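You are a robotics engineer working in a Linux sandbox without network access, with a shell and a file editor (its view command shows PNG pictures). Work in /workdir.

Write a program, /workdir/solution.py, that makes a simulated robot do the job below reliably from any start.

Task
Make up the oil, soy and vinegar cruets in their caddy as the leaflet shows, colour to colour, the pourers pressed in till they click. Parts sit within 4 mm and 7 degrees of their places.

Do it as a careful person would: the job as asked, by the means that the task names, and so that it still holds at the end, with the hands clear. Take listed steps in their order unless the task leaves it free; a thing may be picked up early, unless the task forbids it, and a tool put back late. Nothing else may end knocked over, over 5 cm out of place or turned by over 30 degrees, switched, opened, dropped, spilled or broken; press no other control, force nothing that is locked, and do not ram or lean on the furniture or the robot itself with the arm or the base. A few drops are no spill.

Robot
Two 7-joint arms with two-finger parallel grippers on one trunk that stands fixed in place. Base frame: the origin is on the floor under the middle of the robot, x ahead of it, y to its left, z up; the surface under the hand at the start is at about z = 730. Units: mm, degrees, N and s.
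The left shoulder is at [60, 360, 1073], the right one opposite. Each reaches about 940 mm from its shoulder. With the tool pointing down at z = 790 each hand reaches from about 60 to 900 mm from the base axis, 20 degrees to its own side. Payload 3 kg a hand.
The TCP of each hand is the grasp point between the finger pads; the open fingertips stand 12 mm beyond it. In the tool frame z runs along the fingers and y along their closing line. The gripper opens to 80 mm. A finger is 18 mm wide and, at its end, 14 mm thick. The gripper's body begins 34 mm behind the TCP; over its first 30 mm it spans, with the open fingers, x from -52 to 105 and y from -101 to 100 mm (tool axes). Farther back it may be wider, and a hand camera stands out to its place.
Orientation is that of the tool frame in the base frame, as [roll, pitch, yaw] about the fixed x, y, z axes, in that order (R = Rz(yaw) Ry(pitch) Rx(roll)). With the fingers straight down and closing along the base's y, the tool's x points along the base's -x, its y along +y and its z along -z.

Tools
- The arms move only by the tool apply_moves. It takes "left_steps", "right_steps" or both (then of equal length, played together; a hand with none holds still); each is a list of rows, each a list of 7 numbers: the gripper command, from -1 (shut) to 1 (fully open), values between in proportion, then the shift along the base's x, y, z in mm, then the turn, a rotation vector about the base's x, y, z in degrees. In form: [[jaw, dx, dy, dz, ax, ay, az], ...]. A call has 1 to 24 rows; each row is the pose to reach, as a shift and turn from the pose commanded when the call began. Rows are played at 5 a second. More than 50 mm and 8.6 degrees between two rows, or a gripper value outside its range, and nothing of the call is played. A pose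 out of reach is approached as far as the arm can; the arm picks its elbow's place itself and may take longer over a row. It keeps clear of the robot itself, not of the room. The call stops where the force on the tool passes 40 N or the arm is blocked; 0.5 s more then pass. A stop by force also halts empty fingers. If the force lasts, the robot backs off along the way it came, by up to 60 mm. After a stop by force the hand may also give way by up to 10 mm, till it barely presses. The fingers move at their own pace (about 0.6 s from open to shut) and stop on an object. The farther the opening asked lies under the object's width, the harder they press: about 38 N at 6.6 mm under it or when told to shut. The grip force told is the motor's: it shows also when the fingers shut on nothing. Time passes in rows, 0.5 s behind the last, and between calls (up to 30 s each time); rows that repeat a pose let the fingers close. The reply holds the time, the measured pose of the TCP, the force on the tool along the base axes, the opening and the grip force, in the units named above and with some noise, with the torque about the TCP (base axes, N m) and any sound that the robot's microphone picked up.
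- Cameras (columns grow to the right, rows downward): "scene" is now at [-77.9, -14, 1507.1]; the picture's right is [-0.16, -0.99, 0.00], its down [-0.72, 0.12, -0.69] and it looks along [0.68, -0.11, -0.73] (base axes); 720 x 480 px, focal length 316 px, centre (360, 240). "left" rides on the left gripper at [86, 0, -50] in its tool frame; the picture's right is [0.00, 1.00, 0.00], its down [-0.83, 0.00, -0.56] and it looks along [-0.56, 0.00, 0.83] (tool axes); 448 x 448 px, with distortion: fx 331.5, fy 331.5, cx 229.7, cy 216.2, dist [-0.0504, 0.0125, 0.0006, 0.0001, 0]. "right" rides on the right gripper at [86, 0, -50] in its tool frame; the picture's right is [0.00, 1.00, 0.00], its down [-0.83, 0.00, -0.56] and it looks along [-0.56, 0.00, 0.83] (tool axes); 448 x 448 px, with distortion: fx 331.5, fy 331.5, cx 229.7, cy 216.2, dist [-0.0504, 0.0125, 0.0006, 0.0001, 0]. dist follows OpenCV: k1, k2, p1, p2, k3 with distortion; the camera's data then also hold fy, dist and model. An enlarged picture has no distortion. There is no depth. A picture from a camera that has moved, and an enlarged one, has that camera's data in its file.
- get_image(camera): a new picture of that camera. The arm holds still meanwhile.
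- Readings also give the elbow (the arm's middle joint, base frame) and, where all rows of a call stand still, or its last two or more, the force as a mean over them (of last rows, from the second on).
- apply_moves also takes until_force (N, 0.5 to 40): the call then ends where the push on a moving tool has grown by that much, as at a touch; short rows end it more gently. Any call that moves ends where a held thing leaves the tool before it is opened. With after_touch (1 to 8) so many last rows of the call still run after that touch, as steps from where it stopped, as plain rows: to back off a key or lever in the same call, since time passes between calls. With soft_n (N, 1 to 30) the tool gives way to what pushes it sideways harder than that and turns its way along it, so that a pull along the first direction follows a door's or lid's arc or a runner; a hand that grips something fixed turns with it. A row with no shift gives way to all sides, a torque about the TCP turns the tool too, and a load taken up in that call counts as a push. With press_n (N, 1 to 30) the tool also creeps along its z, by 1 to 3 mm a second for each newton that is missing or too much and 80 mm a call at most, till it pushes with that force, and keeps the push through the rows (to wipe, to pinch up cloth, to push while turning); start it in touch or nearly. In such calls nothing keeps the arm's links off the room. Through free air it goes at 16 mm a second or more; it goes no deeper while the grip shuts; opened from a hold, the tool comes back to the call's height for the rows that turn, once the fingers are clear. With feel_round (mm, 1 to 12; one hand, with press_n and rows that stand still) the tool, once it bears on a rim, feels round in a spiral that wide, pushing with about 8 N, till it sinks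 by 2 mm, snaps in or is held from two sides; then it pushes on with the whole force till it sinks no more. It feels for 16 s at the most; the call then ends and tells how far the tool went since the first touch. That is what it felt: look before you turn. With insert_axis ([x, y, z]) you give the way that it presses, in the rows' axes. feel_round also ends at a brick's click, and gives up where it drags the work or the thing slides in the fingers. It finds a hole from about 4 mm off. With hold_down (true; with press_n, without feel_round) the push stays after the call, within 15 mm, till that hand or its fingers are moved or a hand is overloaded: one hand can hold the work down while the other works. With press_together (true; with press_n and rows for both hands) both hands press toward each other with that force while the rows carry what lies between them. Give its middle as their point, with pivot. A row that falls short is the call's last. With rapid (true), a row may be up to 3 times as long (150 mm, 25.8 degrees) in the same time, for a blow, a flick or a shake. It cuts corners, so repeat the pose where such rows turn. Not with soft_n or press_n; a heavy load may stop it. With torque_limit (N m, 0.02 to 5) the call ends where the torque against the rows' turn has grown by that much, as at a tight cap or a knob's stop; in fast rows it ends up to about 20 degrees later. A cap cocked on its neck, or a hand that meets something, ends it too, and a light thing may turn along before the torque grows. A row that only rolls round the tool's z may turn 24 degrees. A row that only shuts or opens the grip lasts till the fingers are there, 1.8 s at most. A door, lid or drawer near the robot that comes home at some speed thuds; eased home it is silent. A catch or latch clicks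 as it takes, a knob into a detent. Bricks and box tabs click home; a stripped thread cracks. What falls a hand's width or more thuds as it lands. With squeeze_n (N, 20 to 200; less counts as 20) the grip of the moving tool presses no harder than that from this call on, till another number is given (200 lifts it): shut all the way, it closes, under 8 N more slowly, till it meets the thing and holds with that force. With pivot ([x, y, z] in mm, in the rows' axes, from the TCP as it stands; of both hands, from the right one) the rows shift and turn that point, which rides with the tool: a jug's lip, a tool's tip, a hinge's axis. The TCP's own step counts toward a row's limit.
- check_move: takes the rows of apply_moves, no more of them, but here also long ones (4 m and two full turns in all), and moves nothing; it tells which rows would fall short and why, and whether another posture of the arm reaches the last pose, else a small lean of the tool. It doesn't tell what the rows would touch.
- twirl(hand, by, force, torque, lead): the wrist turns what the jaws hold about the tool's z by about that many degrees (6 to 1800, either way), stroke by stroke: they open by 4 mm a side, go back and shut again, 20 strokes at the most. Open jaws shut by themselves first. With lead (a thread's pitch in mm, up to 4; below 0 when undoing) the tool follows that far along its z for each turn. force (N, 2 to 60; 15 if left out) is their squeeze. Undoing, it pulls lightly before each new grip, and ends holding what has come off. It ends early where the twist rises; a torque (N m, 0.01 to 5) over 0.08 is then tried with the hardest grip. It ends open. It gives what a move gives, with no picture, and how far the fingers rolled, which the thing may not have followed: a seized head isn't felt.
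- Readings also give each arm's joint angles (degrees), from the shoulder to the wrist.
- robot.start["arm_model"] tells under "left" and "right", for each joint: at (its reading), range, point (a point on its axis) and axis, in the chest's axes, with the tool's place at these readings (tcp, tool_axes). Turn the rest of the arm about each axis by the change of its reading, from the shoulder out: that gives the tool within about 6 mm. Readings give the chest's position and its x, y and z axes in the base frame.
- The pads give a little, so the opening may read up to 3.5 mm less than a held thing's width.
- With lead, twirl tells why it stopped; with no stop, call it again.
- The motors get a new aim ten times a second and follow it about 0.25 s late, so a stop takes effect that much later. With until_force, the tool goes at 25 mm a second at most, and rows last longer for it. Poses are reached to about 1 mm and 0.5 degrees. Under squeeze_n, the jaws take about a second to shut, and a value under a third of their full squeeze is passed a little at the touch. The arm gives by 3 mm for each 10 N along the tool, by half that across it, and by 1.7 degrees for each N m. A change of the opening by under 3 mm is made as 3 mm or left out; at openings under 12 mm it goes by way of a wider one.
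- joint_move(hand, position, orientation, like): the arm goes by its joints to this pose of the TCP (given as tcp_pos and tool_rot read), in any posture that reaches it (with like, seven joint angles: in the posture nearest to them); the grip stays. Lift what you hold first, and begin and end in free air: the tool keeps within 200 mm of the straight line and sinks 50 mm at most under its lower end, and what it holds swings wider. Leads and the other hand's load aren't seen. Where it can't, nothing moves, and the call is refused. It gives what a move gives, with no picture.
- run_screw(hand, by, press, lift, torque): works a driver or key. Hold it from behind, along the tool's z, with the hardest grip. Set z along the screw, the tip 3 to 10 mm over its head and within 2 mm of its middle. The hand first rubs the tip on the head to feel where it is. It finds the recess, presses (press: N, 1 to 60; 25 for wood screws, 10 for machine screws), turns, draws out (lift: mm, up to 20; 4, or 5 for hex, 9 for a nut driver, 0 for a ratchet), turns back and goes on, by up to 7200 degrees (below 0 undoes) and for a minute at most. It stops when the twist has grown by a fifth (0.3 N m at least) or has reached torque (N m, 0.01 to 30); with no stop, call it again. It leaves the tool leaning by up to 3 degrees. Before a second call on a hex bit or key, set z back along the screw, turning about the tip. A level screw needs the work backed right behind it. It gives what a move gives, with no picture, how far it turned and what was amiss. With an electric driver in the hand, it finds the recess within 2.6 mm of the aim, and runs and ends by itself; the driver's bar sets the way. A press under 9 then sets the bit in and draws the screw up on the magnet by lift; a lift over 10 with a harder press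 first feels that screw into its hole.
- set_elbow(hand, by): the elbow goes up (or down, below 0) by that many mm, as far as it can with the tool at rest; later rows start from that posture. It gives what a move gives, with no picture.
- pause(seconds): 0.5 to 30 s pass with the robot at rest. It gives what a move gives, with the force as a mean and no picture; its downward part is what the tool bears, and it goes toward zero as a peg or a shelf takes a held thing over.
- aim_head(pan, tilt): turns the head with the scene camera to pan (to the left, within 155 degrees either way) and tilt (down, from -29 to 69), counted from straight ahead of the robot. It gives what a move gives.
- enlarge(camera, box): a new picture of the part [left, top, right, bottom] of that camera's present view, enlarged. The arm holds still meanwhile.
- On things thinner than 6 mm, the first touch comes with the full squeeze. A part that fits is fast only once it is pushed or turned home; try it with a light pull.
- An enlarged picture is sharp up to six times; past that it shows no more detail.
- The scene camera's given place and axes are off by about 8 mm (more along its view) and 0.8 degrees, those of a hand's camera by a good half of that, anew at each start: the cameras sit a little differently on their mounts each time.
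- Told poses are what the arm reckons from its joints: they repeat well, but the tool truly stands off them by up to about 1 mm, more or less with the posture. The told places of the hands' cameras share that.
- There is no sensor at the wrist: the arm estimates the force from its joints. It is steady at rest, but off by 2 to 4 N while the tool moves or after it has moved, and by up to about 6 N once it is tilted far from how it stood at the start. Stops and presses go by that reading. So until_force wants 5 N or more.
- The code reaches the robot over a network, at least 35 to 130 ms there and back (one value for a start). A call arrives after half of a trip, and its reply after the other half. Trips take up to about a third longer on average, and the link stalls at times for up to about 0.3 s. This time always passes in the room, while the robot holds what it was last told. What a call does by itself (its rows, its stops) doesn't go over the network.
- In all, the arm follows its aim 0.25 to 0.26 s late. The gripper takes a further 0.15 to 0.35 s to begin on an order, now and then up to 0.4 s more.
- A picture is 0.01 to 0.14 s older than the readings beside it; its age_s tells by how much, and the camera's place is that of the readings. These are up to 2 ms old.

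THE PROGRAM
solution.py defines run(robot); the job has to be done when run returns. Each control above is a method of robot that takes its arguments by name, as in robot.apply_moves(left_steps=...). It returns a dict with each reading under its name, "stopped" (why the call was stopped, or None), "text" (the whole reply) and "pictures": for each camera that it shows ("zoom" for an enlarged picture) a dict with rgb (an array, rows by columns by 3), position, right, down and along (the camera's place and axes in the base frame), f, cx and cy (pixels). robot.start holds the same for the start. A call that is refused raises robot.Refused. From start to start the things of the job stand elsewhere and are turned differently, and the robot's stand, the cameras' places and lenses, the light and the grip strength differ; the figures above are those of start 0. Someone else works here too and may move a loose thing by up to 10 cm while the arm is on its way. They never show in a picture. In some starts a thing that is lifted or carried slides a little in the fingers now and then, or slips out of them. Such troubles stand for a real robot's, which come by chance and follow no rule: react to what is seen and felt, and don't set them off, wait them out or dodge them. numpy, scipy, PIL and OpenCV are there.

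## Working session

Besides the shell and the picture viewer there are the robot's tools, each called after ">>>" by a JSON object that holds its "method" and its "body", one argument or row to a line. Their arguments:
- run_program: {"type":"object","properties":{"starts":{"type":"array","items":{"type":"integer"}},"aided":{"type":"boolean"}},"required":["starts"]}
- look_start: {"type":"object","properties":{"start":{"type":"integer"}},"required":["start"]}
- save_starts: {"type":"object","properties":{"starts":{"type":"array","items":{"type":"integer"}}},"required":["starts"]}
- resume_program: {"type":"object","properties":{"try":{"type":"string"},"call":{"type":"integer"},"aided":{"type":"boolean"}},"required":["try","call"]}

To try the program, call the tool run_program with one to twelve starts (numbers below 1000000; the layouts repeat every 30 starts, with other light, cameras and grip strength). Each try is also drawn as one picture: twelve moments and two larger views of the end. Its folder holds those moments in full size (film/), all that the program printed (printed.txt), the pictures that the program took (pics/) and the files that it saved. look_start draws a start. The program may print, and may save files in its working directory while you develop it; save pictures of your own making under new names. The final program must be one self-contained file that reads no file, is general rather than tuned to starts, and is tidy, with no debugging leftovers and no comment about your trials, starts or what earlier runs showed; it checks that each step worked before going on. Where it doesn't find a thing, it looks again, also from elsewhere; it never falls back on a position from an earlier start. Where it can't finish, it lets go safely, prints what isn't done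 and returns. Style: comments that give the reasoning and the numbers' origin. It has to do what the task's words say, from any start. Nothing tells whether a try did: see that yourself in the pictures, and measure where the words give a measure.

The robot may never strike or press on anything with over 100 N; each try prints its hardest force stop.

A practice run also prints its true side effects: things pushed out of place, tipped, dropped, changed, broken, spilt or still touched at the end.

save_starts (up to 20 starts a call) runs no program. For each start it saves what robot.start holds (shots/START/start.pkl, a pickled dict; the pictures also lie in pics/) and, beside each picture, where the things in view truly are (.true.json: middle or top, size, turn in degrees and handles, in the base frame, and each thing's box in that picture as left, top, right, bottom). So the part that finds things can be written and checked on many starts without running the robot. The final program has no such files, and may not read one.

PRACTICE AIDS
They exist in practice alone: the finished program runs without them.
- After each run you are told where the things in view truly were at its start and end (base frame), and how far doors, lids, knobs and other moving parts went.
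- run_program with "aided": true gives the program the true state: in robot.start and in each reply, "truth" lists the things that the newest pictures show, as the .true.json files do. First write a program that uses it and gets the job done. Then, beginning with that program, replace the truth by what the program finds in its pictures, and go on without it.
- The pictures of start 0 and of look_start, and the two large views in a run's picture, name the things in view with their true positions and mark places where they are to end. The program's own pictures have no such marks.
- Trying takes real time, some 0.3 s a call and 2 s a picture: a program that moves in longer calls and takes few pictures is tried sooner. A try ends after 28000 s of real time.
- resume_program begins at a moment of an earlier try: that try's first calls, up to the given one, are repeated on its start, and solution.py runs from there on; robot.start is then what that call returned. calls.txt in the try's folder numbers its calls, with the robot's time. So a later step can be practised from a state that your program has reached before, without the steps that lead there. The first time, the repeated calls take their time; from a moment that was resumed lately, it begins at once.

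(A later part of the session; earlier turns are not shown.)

```bash
cd /workdir && cat dev/src/c_find.py dev/src/d_body.py
```

```text
# ---------------------------------------------------------------- finding things

COLOURS = ('red', 'green', 'blue')
BOARD_TOP = TABLE + 12
BOARD_HALF = np.array([170.0, 400.0])
# For each shape: the height of its painted band, the least and most area (mm2) that it shows,
# and how far the middle of that patch may lie from the band's own.
MARKS = {CRUET: (49.3, 250, 6000, 27), RING: (6, 150, 2600, 10), POURER: (24, 100, 2000, 8), CAP: (15.5, 90, 1500, 10),
         WELL: (28, 60, 2500, 40)}


def rest_poses(shape):
    """The ways a shape comes to rest: its axis, and the height of its band over what it lies on."""
    poses = [(UP, MARKS[shape][0])]
    if shape in (CRUET, POURER, CAP):
        poses += [(heading(yaw), shape.radius) for yaw in range(0, 360 if shape is POURER else 180, 15)]
    if shape is POURER:    # tipped onto its stopper
        poses += [(unit(heading(yaw) + 0.47 * UP), 17.5) for yaw in range(0, 360, 30)]
    if shape is RING:      # half off the board
        poses += [(unit(UP + 0.5 * heading(yaw)), 14) for yaw in range(0, 360, 90)]
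    return poses


def patches(view, colour):
    """Middles and pixel counts of the picture's patches of a colour."""
    rgb = cv2.GaussianBlur(view.rgb, (0, 0), 0.8)
    if colour == 'black':
        # Dark against the surroundings: a closing of about 45 mm wipes a cap out, and leaves shadows.
        size = int(45 * view.f / max(view.eye[2] - TABLE, 100)) | 1
        light = rgb.max(-1) + 8
        mask = light < 0.55 * cv2.morphologyEx(light, cv2.MORPH_CLOSE, np.ones((size, size), np.uint8))
        mask &= np.max([tint(rgb, c) for c in COLOURS], 0) < 0.35
        mask = cv2.morphologyEx(mask.astype(np.uint8), cv2.MORPH_OPEN, np.ones((size // 8 | 1,) * 2, np.uint8))
    else:
        mask = cv2.morphologyEx((tint(rgb, colour) > 0.3).astype(np.uint8), cv2.MORPH_CLOSE, np.ones((3, 3), np.uint8))
    _, _, stats, middles = cv2.connectedComponentsWithStats(mask)
    return zip(middles[1:], stats[1:, cv2.CC_STAT_AREA])


def match(thing, views, shifts, others=()):
    """For each shift of the thing, 0 to 1: how well the painted edges of its outline meet the views.
    One view alone gives two thirds at most, so that agreement between views wins.
    Also gives how many whole views of it there were."""
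    total, weight = np.zeros(len(shifts)), 0.0
    for view in views:
        if (abs(view.project(thing.middle) - view.size / 2) > 0.6 * view.size).any():
            continue
        if thing.shape is CRUET and abs(unit(thing.middle - view.eye) @ thing.axis) > 0.9:
            continue    # seen end on, the label mirrors its surroundings and shows no colour
        points, normals, paint, other = thing.outline(view.eye, thing.shape.radius / 5)
        painted = paint >= BLACK
        if painted.sum() < 8:
            continue
        keep = painted & view.shows(points, [*others, *view.held])
        if keep.sum() < 0.3 * painted.sum():
            continue
        moves = view.project(thing.middle + shifts) - view.project(thing.middle)
        image = view.rgb
        side = max(1.7 * view.scale(thing.middle), 3.0 if thing.shape is CRUET else 1.8) * normals[keep]
        inner, outer = (view.sample(image, view.project(points[keep] + k * side)[:, None] + moves) for k in (-1, 1))
        total += contrast(inner, outer, paint[keep], other[keep], thing.colour).sum(0) / painted.sum()
        weight += keep.sum() / painted.sum()
    return total / (weight + 0.5), weight


def search(shape, colour, views, known, allowed, levels=(TABLE, BOARD_TOP)):
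    """Places where the views show such a thing, as (score, thing), the best first.
    Patches that a known thing explains are passed over, and so are places that allowed() rejects."""
    band, least, most, play = MARKS[shape]
    near = grid(span(play, max(2, play / 10)), span(play, max(2, play / 10)), [0])
    close = grid(span(6, 2), span(6, 2), span(4, 4))
    found = []
    for view in views:
        for pixel, count in patches(view, colour):
            spot, ray = view.on_level(pixel, BOARD_TOP + 12), view.rays(pixel[None])
            if not (least < count * view.scale(spot) ** 2 < most and view.shows(spot[None])[0]):
                continue
            if any(t.cast(view.eye, ray)[1][0] == (BLACK if colour == 'black' else COLOUR) and
                   colour in ('black', t.colour) for t in known):
                continue
            if any(score > 0.5 and np.linalg.norm(np.cross(t.at(band) - view.eye, ray[0])) < play + 2
                   for score, t in found):
                continue
            poses = []
            for axis, height in rest_poses(shape):
                spot = view.on_level(pixel, np.mean(levels) + height)
                if allowed(spot):
                    thing = Thing(shape, colour, spot - band * axis, axis)
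                    scores = match(thing, [view], near)[0]
                    poses.append((scores.max() + 0.05 * (axis is UP), height, thing.moved(near[scores.argmax()])))
            options = []
            for score, height, thing in sorted(poses, key=lambda pose: -pose[0])[:3]:
                sight = thing.at(band) - view.eye
                for level in levels if score > 0.2 else ():
                    option = thing.moved(sight * (level + height - thing.at(band)[2]) / sight[2])
                    scores = match(option, views, close, known)[0]
                    options.append((scores.max(), option.moved(close[scores.argmax()])))
            if options:
                found.append(max(options, key=lambda option: option[0]))
    best = []
    for score, thing in sorted(found, key=lambda option: -option[0]):
        if all(np.linalg.norm(thing.at(band) - t.at(band)) > 1.7 * shape.radius for _, t in best):
            best.append((score, thing))
    return best


def flipped(thing):
    """The same thing end for end, about its painted band."""
    band = MARKS[thing.shape][0]
    return Thing(thing.shape, thing.colour, thing.at(2 * band), -thing.axis)


def best_layout(score, views, start, stages):
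    """Coarse-to-fine search for the (x, y, yaw) of a flat layout; stages are (half ranges, steps)."""
    best = np.array(start, float)
    for halves, steps in stages:
        trials = best + grid(*map(span, halves, steps))
        ahead, left = heading(trials[:, 2])[:, None], heading(trials[:, 2] + 90)[:, None]

        def place(local):
            return trials[:, None] * [1, 1, 0] + local[:, :1] * ahead + local[:, 1:2] * left + local[:, 2:] * UP

        best = trials[sum(score(view, place) for view in views).argmax()]
    return best


def read(view, image, points):
    """The image's values at points, and whether these lie in the frame and clear of the fingers."""
    pixels = view.project(points)
    seen = ((pixels > 0) & (pixels < view.size - 1)).all(-1)
    seen &= (pixels[..., 1] < 0.68 * view.size[1]) | (abs(pixels[..., 0] / view.size[0] - 0.5) < 0.23)
    return view.sample(image, pixels), seen


def balance(mount, views):
    """Sets the camera's gains so that the bare table before the board, which is grey, looks it."""
    strip = grid(np.arange(390, 471, 20), span(300, 20), [TABLE])[None]
    samples = [read(view, view.raw, strip) for view in views if view.mount is mount]
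    grey = np.median(np.vstack([values[seen] for values, seen in samples]), axis=0)
    mount.gain = np.float32(grey.mean() / grey)


def find_board(views, guess):
    """The board's (x, y, yaw): its outline is where yellow bamboo gives way to the grey table."""
    rim = np.array([[x, y, BOARD_TOP] for x in (-170, 170) for y in span(380, 40)] +
                   [[x, y, BOARD_TOP] for x in span(150, 20) for y in (-400, 400)], float)
    outward = np.c_[np.sign(rim[:, :2]) * (abs(rim[:, :2]) == BOARD_HALF), np.zeros(len(rim))]

    def score(view, place):
        yellow = cv2.GaussianBlur(np.log((view.rgb[..., 1] + 10.0) / (view.rgb[..., 2] + 10.0)), (0, 0), 1.0)
        yellow = yellow.astype(np.float32)
        shown = (((view.eye - guess * [1, 1, 0] - rim) * outward).sum(1) > 0)[:, None]    # its sides are bamboo too
        edge, total = rim - shown * (BOARD_TOP - TABLE) * UP, 0
        for gap in (2.5, 12):    # the wide gap draws the coarse search in, the narrow one sets the edge
            (inner, seen), (outer, also) = (read(view, yellow, place(edge + k * gap * outward)) for k in (-1, 1))
            total = total + (np.clip(inner - outer, -0.3, 0.3) * seen * also).sum(1)
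        return total

    return best_layout(score, views, guess, [((100, 100, 6), (10, 10, 1.5)), ((10, 10, 1.2), (2, 2, 0.3)),
                                             ((1.5, 1.5, 0.2), (0.5, 0.5, 0.1))])


LEAFLET_LEAN = np.array([np.sin(np.radians(28)), 0, np.cos(np.radians(28))])    # up its face


def find_leaflet(views, board):
    """The (x, y, yaw) of the leaflet's lower edge, from its three large cruets and its view from above."""
    marks = {}    # measured on its face: to the left of the middle, and up from the table
    for colour, left, up, disc in zip(COLOURS, (64, 24, -15), (83, 77, 72), (-81, -125, -171)):
        spots = np.vstack([grid([left - 4, left + 4], up + np.array([-20, -7, 7, 28])), [disc, 68] + grid([-5, 5], [-5, 5])])
        marks[colour] = TABLE * UP + spots[:, :1] * [0, 1, 0] + spots[:, 1:] * LEAFLET_LEAN

    def score(view, place):
        rgb = cv2.GaussianBlur(view.rgb, (0, 0), 2.0)
        return sum(np.multiply(*read(view, np.clip(tint(rgb, colour), 0, 0.5), place(points))).sum(1)
                   for colour, points in marks.items())

    behind = np.r_[board[:2] + (BOARD_HALF[0] + 40) * heading(board[2])[:2], board[2]]
    return best_layout(score, views, behind, [((60, 560, 10), (10, 10, 5)), ((10, 10, 4), (2, 2, 1))])


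# ---------------------------------------------------------------- the robot's body
# A pose is six numbers: the TCP, the fingers' swing from straight down (a level rotation vector)
# and the yaw under that swing. The yaw is not wrapped, so a straight line between two poses
# never winds the wrist through its stop.

def tool_of(pose):
    return turn(pose[..., 3:] * [1, 1, 0]) @ turn(pose[..., 3:] * UP) @ DOWN


def pose_of(tcp, tool, near_yaw):
    fingers = tool[..., 2]
    swing = unit(np.cross(-UP, fingers)) * angle(-UP, fingers)[..., None]
    flat = turn(-swing) @ tool
    yaw = np.degrees(np.arctan2(-flat[..., 1, 0], -flat[..., 0, 0]))
    return np.concatenate([tcp, swing + np.multiply.outer((yaw - near_yaw + 180) % 360 - 180 + near_yaw, UP)], -1)


def tilt_of(pose):
    return np.linalg.norm(pose[..., 3:5], axis=-1)


def shifted(pose, shift):
    return pose + np.r_[shift, 0, 0, 0]


def line(poses, step, turn_step):
    """The way through the poses, cut into steps; the first pose is left out."""
    legs = []
    for a, b in zip(poses, poses[1:]):
        count = max(np.linalg.norm(b[:3] - a[:3]) / step, (tilt_of(b - a) + abs(b[5] - a[5])) / turn_step, 1)
        legs.append(np.linspace(a, b, int(np.ceil(count)) + 1)[1:])
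    return np.vstack(legs)


class Arm:
    """The arm's kinematics. Like the robot, it follows the tool with the least motion of its joints."""

    def __init__(self, side, start):
        model, origin, chest = start['arm_model'][side], start['chest position'], np.array(start['chest axes'])
        self.zero, self.limits = np.array(model['at']), np.array(model['range'])
        self.points, self.axes = model['point'] @ chest + origin, model['axis'] @ chest
        self.tcp, self.tool = model['tcp'] @ chest + origin, (model['tool_axes'] @ chest).T
        self.shoulder = self.points[0]
        self.side = np.sign(self.shoulder[1])

    def bearing(self, point):
        return np.degrees(np.arctan2(point[..., 1] - self.shoulder[1], point[..., 0] - self.shoulder[0]))

    def pose(self, tcp, tool):
        """The pose, with the yaw that lies in the last joint's range (its middle is 45 degrees off)."""
        return pose_of(tcp, tool, self.bearing(tcp) - 45 * self.side)

    def chain(self, joints):
        """For each posture: the joints' points and axes, the TCP and the tool's axes."""
        rotation, shift = np.tile(np.eye(3), (len(joints), 1, 1)), np.zeros((len(joints), 3))
        points, axes = [], []
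        for point, axis, change in zip(self.points, self.axes, (joints - self.zero).T):
            points.append(rotation @ point + shift)
            axes.append(rotation @ axis)
            rotation = rotation @ turn(np.outer(change, axis))
            shift = points[-1] - rotation @ point
        return np.stack(points, 1), np.stack(axes, 1), rotation @ self.tcp + shift, rotation @ self.tool

    def follow(self, joints, ways):
        """Runs the ways (steps by ways by 6) from a posture. Gives the postures along them and how many
        degrees each way leaves to the nearest joint stop (below 0 where it is out of reach)."""
        joints, postures = np.tile(joints, (ways.shape[1], 1)), []
        for poses in [*ways, ways[-1], ways[-1], ways[-1]]:
            points, axes, tcp, tool = self.chain(joints)
            # Lengths count in units of 300 mm, which makes them comparable to radians.
            miss = np.c_[(poses[:, :3] - tcp) / 300, np.radians(turn_of(tool_of(poses) @ tool.transpose(0, 2, 1)))]
            jacobian = np.concatenate([np.cross(axes, tcp[:, None] - points) / 300, axes], 2)
            square = jacobian.transpose(0, 2, 1) @ jacobian + 0.002 * np.eye(6)
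            joints = joints + np.degrees(jacobian @ np.linalg.solve(square, miss[..., None]))[..., 0]
            postures.append(joints)
        postures = np.array(postures[:len(ways) - 1] + postures[-1:])
        low, high = self.limits.T.copy()
        low[3] = 32    # the arm is at full stretch with the elbow at 27 degrees
        spare = np.minimum(postures - low, high - postures).min((0, 2))
        return postures, np.where(np.linalg.norm(miss, axis=1) < 0.004, spare, -99)

    def balls(self, joints):
        """Centres and radii of balls that cover the forearm and the wrist, for each posture."""
        points, _, tcp, tool = self.chain(joints)
        forearm = np.linspace(points[:, 3], points[:, 5], 9, axis=1)
        wrist = tcp[:, None] - np.array([150, 175, 200, 225, 255])[:, None] * tool[:, None, :, 2]
        return np.concatenate([forearm, wrist], 1), np.r_[np.full(9, 66.0), np.full(5, 50.0)]


def skin(low, high, spacing):
    points = grid(*(np.linspace(a, b, int(np.ceil((b - a) / spacing)) + 1) for a, b in zip(low, high)))
    return points[((points == low) | (points == high)).any(1)]


# The gripper's body with the wrist's bulge, the box on one side of it, the camera and its stalk on the
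# other, and the flange; measured with the other hand's camera, in the tool frame.
HAND_SKIN = np.vstack([skin((-21, -103, -62), (21, 103, -34), 8), skin((-21, -103, -142), (21, 103, -62), 20),
                       skin((-52, -17, -84), (-21, 17, -46), 9), skin((74, -14, -86), (97, 14, -51), 9),
                       skin((97, -14, -86), (110, 14, -62), 9), skin((21, -8, -102), (74, 8, -70), 16),
                       skin((-45, -36, -140), (45, 36, -110), 18)])


@cache
def hand_points(shut, opened):
    """Points on the hand, with its fingers anywhere between two openings."""
    boxes = np.stack([finger_boxes(shut), finger_boxes(opened)])
    return np.vstack([HAND_SKIN, *(skin(low, high, 5) for low, high in zip(boxes.min(0)[:, 0], boxes.max(0)[:, 1]))])


class Block:
    """A box in the room, given by two opposite corners in a frame at origin with these axes (rows)."""

    def __init__(self, origin, axes, low, high):
        self.axes, self.half = np.array(axes), (np.array(high) - low) / 2
        self.middle, self.size = origin + (low + self.half) @ self.axes, np.linalg.norm(self.half)

    def distance(self, points):
        out = abs((points - self.middle) @ self.axes.T) - self.half
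        return np.linalg.norm(np.maximum(out, 0), axis=-1) + np.minimum(out.max(-1), 0)


def gaps(points, radii, solids):
    """For each set of balls (sets by balls by 3), its gap to each solid; at most FAR."""
    result = np.full((len(points), len(solids)), FAR)
    low, high = points.min(1) - np.max(radii), points.max(1) + np.max(radii)
    for s, solid in enumerate(solids):
        near = np.linalg.norm(np.clip(solid.middle, low, high) - solid.middle, axis=1) < solid.size + FAR
        if near.any():
            result[near, s] = np.minimum((solid.distance(points[near]) - radii).min(1), FAR)
    return result


def hand_gaps(arm, poses, postures, shut, opened, solids):
    """For each pose, the gap between the robot and each solid."""
    points = poses[:, None, :3] + hand_points(shut, opened) @ tool_of(poses).transpose(0, 2, 1)
    return np.minimum(gaps(points, 0.0, solids), gaps(*arm.balls(postures), solids))
```

```bash
cd /workdir && cat dev/src/e_hand.py dev/src/f_bench.py dev/src/g_plan.py
```

```text
# ---------------------------------------------------------------- a hand

class Setback(Exception):
    """A step did not go as planned; the text says what was seen or felt."""


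class Hand:
    def __init__(self, robot, side):
        self.robot, self.side, self.arm = robot, side, Arm(side, robot.start)
        self.sounds = []
        self.note(robot.start, 0.0)
        self.pose = self.arm.pose(self.tcp, self.tool)
        self.mount = Mount(robot.start['pictures'][side], self.tcp, self.tool)
        self.opening = 80.0          # as last asked for
        self.held = None             # the thing between the fingers, in the tool frame
        self.grasp = None            # the plan by which it was taken
        self.lost = None             # where a thing was when it slipped out
        self.rest = np.array([500, 560 * self.arm.side, 1070, 0, 0, 0.0])    # clear of the other arm's work

    def call(self, control, **arguments):
        try:
            return getattr(self.robot, control)(**arguments)
        except self.robot.Refused as refusal:
            raise Setback(f'{control} was refused: {refusal}') from None

    def note(self, reply, near_yaw):
        self.tcp, rotation, self.joints = (np.array(reply[f'{self.side}_{key}'], float)
                                           for key in ('tcp_pos', 'tool_rot', 'joint angles'))
        self.width, self.squeeze = (float(reply[f'{self.side}_{key}']) for key in ('width', 'grip_force'))
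        self.tool = Rotation.from_euler('xyz', rotation, degrees=True).as_matrix()
        self.pose = pose_of(self.tcp, self.tool, near_yaw)
        self.sounds.append(str(reply.get('heard')))

    @property
    def load(self):
        """The held thing where it is in the room."""
        return self.held and self.held.moved(self.tcp, self.tool)

    def hold(self, thing):
        self.held = thing.moved(-self.tcp).moved(rotation=self.tool.T)

    def play(self, poses, **options):
        """Plays the poses as rows, in as many calls as they take. Gives the reason for a stop, or None."""
        for first in range(0, len(poses), 24):
            part = np.array(poses[first:first + 24])
            rows = np.c_[np.full(len(part), self.opening / 40 - 1), part[:, :3] - self.tcp,
                         turn_of(tool_of(part) @ self.tool.T)]
            reply = self.call('apply_moves', **{f'{self.side}_steps': rows.tolist()}, **options)
            self.note(reply, (self.pose[5] + part[-1, 5]) / 2)
            if self.held and not self.holding():
                self.lost, self.held = self.load, None
                raise Setback(f'the {self.lost} has slipped out of the fingers')
            if reply['stopped']:
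                return reply['stopped']
        return None

    def holding(self):
        """Fingers that are told to shut do so when empty; a light grip shows only in its force (0.2 N if empty)."""
        grip = self.grasp.grip
        return self.squeeze > 0.7 if grip.shut else self.width > grip.width - 5

    def move(self, *poses, step=40):
        """Through free air; the last row is repeated so that the arm has settled for a picture."""
        stopped = self.play([*line([self.pose, *poses], step, 6), poses[-1]])
        if stopped or np.linalg.norm(self.tcp - poses[-1][:3]) > 5:
            raise Setback(f'the {self.side} hand did not get where it was sent ({stopped})')

    def rise(self, height):
        self.move(shifted(self.pose, height * UP), step=10)

    def feel(self, pose, force=7, step=2.0):
        """Slowly toward the pose until the push has grown by force; its reading wanders by up to 4 N."""
        return self.play(line([self.pose, pose], step, 2), until_force=force)

    def grip(self, opening):
        self.opening = float(np.clip(opening, 0, 80))
        self.play([self.pose] * 2)

    def pinch(self, opening):
        """A light grip on a soft thing. The jaws miss an opening by up to 1.3 mm and make no small
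        corrections, so they open and try again."""
        for _ in range(6):
            self.grip(opening)
            if abs(self.width - opening) < 0.8:
                return
            self.grip(opening + 6)
        self.grip(opening - 0.5)

    def unwind(self):
        """Back to the posture of the start. The elbow wanders on long ways, and takes the arm's reach with it."""
        angles = Rotation.from_matrix(self.tool).as_euler('xyz', degrees=True)
        self.note(self.call('joint_move', hand=self.side, position=self.tcp.tolist(), orientation=angles.tolist(),
                            like=self.arm.zero.tolist()), self.pose[5])

    def view(self, picture=None):
        return View(self.mount, self.tcp, self.tool, self.width, self.load, picture)

    def look(self):
        return self.view(self.call('get_image', camera=self.side)['pictures'][self.side])

    def zoom(self, points, margin):
        """An enlarged picture of the points with margin mm round them."""
        view, points = self.view(), np.reshape(points, (-1, 3))
        pixels = view.project(points)
        side = np.ptp(pixels, axis=0).max() + 2 * margin / view.scale(points.mean(0))
        side = int(np.clip(side, view.size[0] / 6, view.size[0]))    # it is sharp up to six times
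        left, top = np.clip((pixels.min(0) + pixels.max(0) - side) / 2, 0, view.size - side).astype(int).tolist()
        reply = self.call('enlarge', camera=self.side, box=[left, top, left + side, top + side])
        return self.view(reply['pictures']['zoom'])

    def zoom_on(self, thing, margin=8):
        return self.zoom(thing.at([0, thing.shape.length]), thing.shape.radius + margin)

    def aimed(self, point, yaw, pitch, distance):
        """Poses from which the camera faces the point; a pitch over 0 makes it look more steeply down."""
        poses = np.c_[np.zeros((len(yaw), 3)), heading(yaw + 90)[:, :2] * pitch[:, None], yaw]
        ahead = self.mount.eye + np.outer(distance, self.mount.axes[2])
        poses[:, :3] = point - np.einsum('nij,nj->ni', tool_of(poses), ahead)
        return poses

    def postures(self, poses):
        """The postures in which the arm would arrive at each pose, and the degrees left to a joint's stop."""
        postures, spare = self.arm.follow(self.joints, np.vstack([
            np.linspace(self.pose, shifted(poses, 60 * UP), 8)[1:], poses[None]]))
        return postures[-1], spare


# ---------------------------------------------------------------- the table and the ways over it

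def staying(thing, level=None, sideways=None, lean=None):
    """Priors for fit(): the thing's middle keeps its height and its place to so many mm, its axis to so many
    degrees. An outline has hundreds of points, so it takes a small figure to hold out against it."""
    half, priors = thing.shape.length / 2, []
    for way, spread in zip(np.eye(3), (sideways, sideways, level)):
        if spread:
            priors.append((way, half, thing.middle @ way, spread))
    if lean:    # points far out on the axis fix its direction and little else
        priors += [(way, half + 5000, thing.at(half + 5000) @ way, 5000 * np.radians(lean)) for way in across(thing.axis)]
    return priors


class Bench:
    """What is known of the table, and the hands' free moves over it."""

    def __init__(self, robot):
        self.hands = [Hand(robot, side) for side in ('left', 'right')]
        self.table = Block(np.zeros(3), np.eye(3), (200, -1500, 0), (1500, 1500, TABLE))
        self.blocks, self.wells, self.pins = [self.table], [], []
        self.parts, self.placed = [], {}    # the loose parts, and the seated ones by step

    def things(self, *apart):
        return [thing for thing in (*self.wells, *self.pins, *self.parts, *self.placed.values()) if thing not in apart]

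    def lay_out(self, board, leaflet):
        """Sets the furniture from the (x, y, yaw) of the board and of the leaflet's foot."""
        self.origin, self.axes = np.r_[board[:2], 0], np.array([heading(board[2]), heading(board[2] + 90), UP])
        self.leaflet = Block(np.r_[leaflet[:2], TABLE], [np.cross(heading(leaflet[2] + 90), LEAFLET_LEAN),
                             heading(leaflet[2] + 90), LEAFLET_LEAN], (0, -212, 0), (150, 212, 300))
        row = unit(self.wells[0].foot - self.wells[2].foot)
        self.blocks = [
            self.table, self.leaflet,
            Block(self.origin, self.axes, (*-BOARD_HALF, TABLE), (*BOARD_HALF, BOARD_TOP)),
            Block(self.wells[1].foot, [np.cross(row, UP), row, UP], (-45, -135, 0), (45, 135, 10)),    # caddy
            Block(self.origin, self.axes, (355, -1500, 0), (600, 1500, 2000)),                         # wall
            Block(self.origin, self.axes, (270, -1500, 990), (600, 1500, 1080)),                       # sill
            Block(self.origin, self.axes, (-500, -1500, 0), (600, -640, 860))]                         # side table
        self.pins = [Thing(shape, None, self.origin + [x, y, BOARD_TOP] @ self.axes)
                     for shape, x in ((SLEEVE, 20), (PEG, 115)) for y in (-190, -270, -350)]

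    def travel(self, hand, goal, apart=()):
        """Up, over and down to the pose, no higher than it takes to keep 20 mm from everything:
        what slips out on the way then has the shortest fall."""
        for other in self.hands:
            if other is not hand and goal is not hand.rest and np.linalg.norm(other.tcp - other.rest[:3]) > 100:
                self.park(other)
        solids, options = self.blocks + self.things(*apart), []
        for level, pulled_in in grid(np.arange(760, 1101, 34), (0, 1)):
            ends = [np.r_[pose[:2], max(pose[2], level), pose[3:]] for pose in (hand.pose, goal)]
            # A wide turn may need the room, or the reach, that there is only at half an arm's length.
            halfway = [np.r_[hand.arm.shoulder[:2] + 500 * heading(hand.arm.bearing(pose))[:2], pose[2:]] for pose in ends]
            corners = [ends[0], *(halfway if pulled_in else []), ends[1]]
            over = np.vstack([ends[0], line(corners, 20, 8)])
            postures, spare = hand.arm.follow(hand.joints, np.vstack([over, goal])[:, None])
            if spare[0] < 1:
                continue
            room = hand_gaps(hand.arm, over, postures[:-1, 0], hand.width, max(hand.width, hand.opening), solids).min()
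            if hand.held:
                shape = hand.held.shape
                balls = hand.held.at(np.linspace(0.4 * shape.radius, shape.length - 0.4 * shape.radius, 6))
                room = min(room, gaps(over[:, None, :3] + balls @ tool_of(over).transpose(0, 2, 1), shape.radius, solids).min())
            options.append((room, corners))
            if room >= 20:
                break
        room, corners = max(options, key=lambda option: option[0], default=(0, None))
        if room < 2:
            raise Setback(f'there is no free way for the {hand.side} hand')
        # Upright legs are calls of their own, since the arm cuts the corners within a call.
        for leg in (corners[:1], corners[1:], [goal]):
            if len(leg) > 1 or abs(leg[-1] - hand.pose).max() > 1.5:
                hand.move(*leg)

    def park(self, hand):
        self.travel(hand, hand.rest)
        if abs(hand.joints[2]) > 30:    # the upper arm's roll
            hand.unwind()

    def lookouts(self, hand, point, options, apart=()):
        """The poses for rows (yaw from the arm's bearing, pitch, distance), and which of them will do."""
        yaw, pitch, distance = np.array(options, float).T
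        poses = hand.aimed(point, hand.arm.bearing(point) + yaw, pitch, distance)
        postures, spare = hand.postures(poses)
        room = hand_gaps(hand.arm, poses, postures, hand.width, hand.width, self.blocks + self.things(*apart)).min(1)
        return poses, (spare > 8) & (room > 22)

    def sweep(self, shift):
        """Pictures of the whole table from over 300 mm above it: a slanting row and a steep one."""
        views = []
        for hand in self.hands:
            self.park(hand)
            for x, z, pitch, sides in ((450, 1090, 0, (600, 360, 120)), (650, 1060, 20, (120, 360, 600))):
                for y in sides:
                    self.travel(hand, np.array([x, y * hand.arm.side + shift, z, 0, pitch, 0.0]))
                    views.append(hand.look())
        return views

    def tour(self, hand):
        """Pictures of the wells from many sides and distances, which tell how the camera sits on its mount."""
        point = self.wells[1].at(35) + 40 * hand.arm.side * self.axes[1]
        options = [(-70, 0, 260), (-35, -20, 340), (0, 0, 230), (0, 22, 300), (35, -20, 280), (70, 0, 340),
                   (130, -10, 260)] * np.array([-hand.arm.side, 1, 1])
        poses, fine = self.lookouts(hand, point, options)
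        views = []
        for pose in poses[fine]:
            self.travel(hand, pose)
            views.append(hand.zoom([well.at(35) for well in self.wells], 45))
        return views


# ---------------------------------------------------------------- choosing a grasp

# A way to take a shape: the height on it that faces the middle of the pads, the width between them, a cost,
# the opening to ask for (0 is the full grip) and how far its axis passes beside the TCP.
Grip = namedtuple('Grip', 'height width cost shut side', defaults=(0, 0))
GRIPS = {
    CRUET: (Grip(132, 26.4, 0), Grip(135, 26.4, 0.5), Grip(62, 52, 1), Grip(45, 52, 1.5), Grip(22, 52, 3)),
    # Squeezed across, a ring goes oval and will not pass the neck. So one finger goes 7.5 mm into it; the pad,
    # 18 mm wide, bears on the bore 10.85 mm from the axis. The grip across serves only to fetch it.
    RING: (Grip(14.5, 9.6, 0, 0, 15.65), Grip(14.5, 9.6, 0, 0, -15.65), Grip(13.5, 40.9, 4, 28)),
    POURER: (Grip(43, 8.8, 0), Grip(46, 8.8, 0.2), Grip(52, 8.8, 0.6), Grip(32, 32.7, 2), Grip(24, 32.7, 2)),
    # A cap gives 1 mm to 3 N; at 15.5 mm it is held and still takes the spout.
    CAP: (Grip(22, 17, 0, 15.5), Grip(25, 17, 0.4, 15.5), Grip(15, 17, 0.6, 15.5))}
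LEANS = (0, 10, 20, 30, 45, 52, 57, 62, 70, 80, 90, 105, 120, 135, 165, 180)    # of the part, from the tool's axis
SPINS = np.arange(0, 360, 15)
TOUCH = 1.5    # the least gap that a plan may leave: the hand stands off its told pose by about 1 mm

Goal = namedtuple('Goal', 'thing cost easy most')    # easy and most are tilts of the hand, see leaning()
Plan = namedtuple('Plan', 'cost hand grip held opening release pose')


@cache
def holds(shape, grip):
    """The ways the shape can sit in the fingers at that grip: each with a cost and the openings that clear it."""
    found = []
    for lean in (0,) if grip.side else sorted({sign * lean for lean in LEANS for sign in (-1, 1)}):
        axis = turn([0, -lean, 0]) @ -UP
        # A part that lies across the pads may pass nearer their tips, which keeps these off the table.
        for shallow in (0, 3.3, 6.6) if 45 <= abs(lean) <= 135 else (0,):
            foot = [0, grip.side, 2] + shallow * unit(UP - axis[2] * axis) - grip.height * axis
            held = Thing(shape, None, foot, axis)
            clear = [opening for opening in (grip.width + 2 * gap for gap in (TOUCH, 3.7, 8))
                     if held.distance(hand_points(opening, opening)).min() > 0.7]
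            if clear[:2] == [grip.width + 2 * TOUCH, grip.width + 2 * 3.7]:
                found.append((held, (shallow / 6) ** 2, clear[1:]))
    return found


def poses_for(arm, held, thing, spins=SPINS, level=None):
    """The poses that bring what is held (in the tool frame) to where the thing is. At spin 0 the fingers
    close along level, or else along a level line."""
    level = across(thing.axis)[0] if level is None else unit(level - level @ thing.axis * thing.axis)
    closing = turn(np.outer(spins, thing.axis)) @ level
    there = np.stack([np.broadcast_to(thing.axis, closing.shape), closing, np.cross(thing.axis, closing)], -1)
    own = unit([0, 1, 0] - held.axis[1] * held.axis)
    tools = there @ [held.axis, own, np.cross(held.axis, own)]
    return arm.pose(thing.foot - tools @ held.foot, tools)


def nearest_pose(hand, thing):
    """The pose that brings the hand's load to where the thing is with the least turn."""
    exact = poses_for(hand.arm, hand.held, thing, [0], hand.tool[:, 1])[0]
    return pose_of(exact[:3], tool_of(exact), hand.pose[5])


def rate(hand, poses, width, opening, solids):
    """What each pose costs in narrow gaps and strained joints; inf where it cannot be taken."""
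    costs = np.full(len(poses), np.inf)
    lowest = poses[:, 2] + (tool_of(poses)[:, 2] @ hand_points(width, opening).T).min(1)
    fine = np.flatnonzero(lowest > TABLE + TOUCH)
    if len(fine):
        postures, spare = hand.postures(poses[fine])
        fine, postures, spare = (values[spare > 8] for values in (fine, postures, spare))
    if len(fine):
        room = hand_gaps(hand.arm, poses[fine], postures, width, opening, solids)
        twist = abs(poses[fine, 5] - hand.arm.bearing(poses[fine])) + abs(hand.arm.bearing(poses[fine]))
        costs[fine] = np.where(room.min(1) < TOUCH, np.inf, (np.maximum(9 - room, 0) ** 2).sum(1) / 18 +
                               np.maximum(25 - spare, 0) / 10 + twist / 200)
    return costs


def leaning(poses, easy, most):
    """The cost of tilting the hand: 1 at easy degrees, inf beyond most, and more if one finger is the lower."""
    roll = abs(tool_of(poses.reshape(-1, 6))[:, 2, 1]).reshape(poses.shape[:-1])
    return np.where((tilt_of(poses) > most) | (roll > 0.4), np.inf, (tilt_of(poses) / easy) ** 2 + 4 * roll)


def best_place(plan, held, goals, solids):
    """The best (cost, thing, pose) at which to let go of what is held."""
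    poses = np.array([poses_for(plan.hand.arm, held, goal.thing) for goal in goals])
    costs = np.array([goal.cost + leaning(options, goal.easy, goal.most) for options, goal in zip(poses, goals)])
    fine = np.isfinite(costs)
    if fine.any():
        costs[fine] += rate(plan.hand, poses[fine], plan.grip.width, plan.release, solids)
    best = np.unravel_index(costs.argmin(), costs.shape)
    return costs[best], goals[best[0]].thing, poses[best]


def picks(hands, thing, solids):
    """The grasps by which either hand can take the thing, the cheapest first."""
    found = []
    for hand, grip in product(hands, GRIPS[thing.shape]):
        if thing.shape is CRUET and grip.height > 100 and thing.tilt > 30:
            continue    # its weight would swing it round in the fingers
        options = holds(thing.shape, grip)
        poses = np.array([poses_for(hand.arm, held, thing) for held, _, _ in options])
        base = leaning(poses, 30, 53) + [[grip.cost + extra] for _, extra, _ in options]
        for opening in {opening for _, _, openings in options for opening in openings}:
            costs = base + [[1.5 * (opening < max(openings)) if opening in openings else np.inf]
                            for _, _, openings in options]
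            fine = np.isfinite(costs)
            if fine.any():
                costs[fine] += rate(hand, poses[fine], grip.width, opening, solids)
            found += [Plan(row.min(), hand, grip, held, opening, max(openings), ways[row.argmin()])
                      for row, ways, (held, _, openings) in zip(costs, poses, options) if np.isfinite(row.min())]
    return sorted(found, key=lambda plan: plan.cost)


def best_plan(grasps, goals, solids):
    """The cheapest of the grasps from which the thing can be put at one of the goals; or None."""
    best, places = None, {}
    for plan in grasps if goals else ():
        if best and plan.cost > best.cost:
            break
        if (plan.hand, plan.held) not in places:
            places[plan.hand, plan.held] = best_place(plan, plan.held, goals, solids)[0]
        total = plan.cost + places[plan.hand, plan.held]
        if total < (best.cost if best else np.inf):
            best = plan._replace(cost=total)
    return best
```

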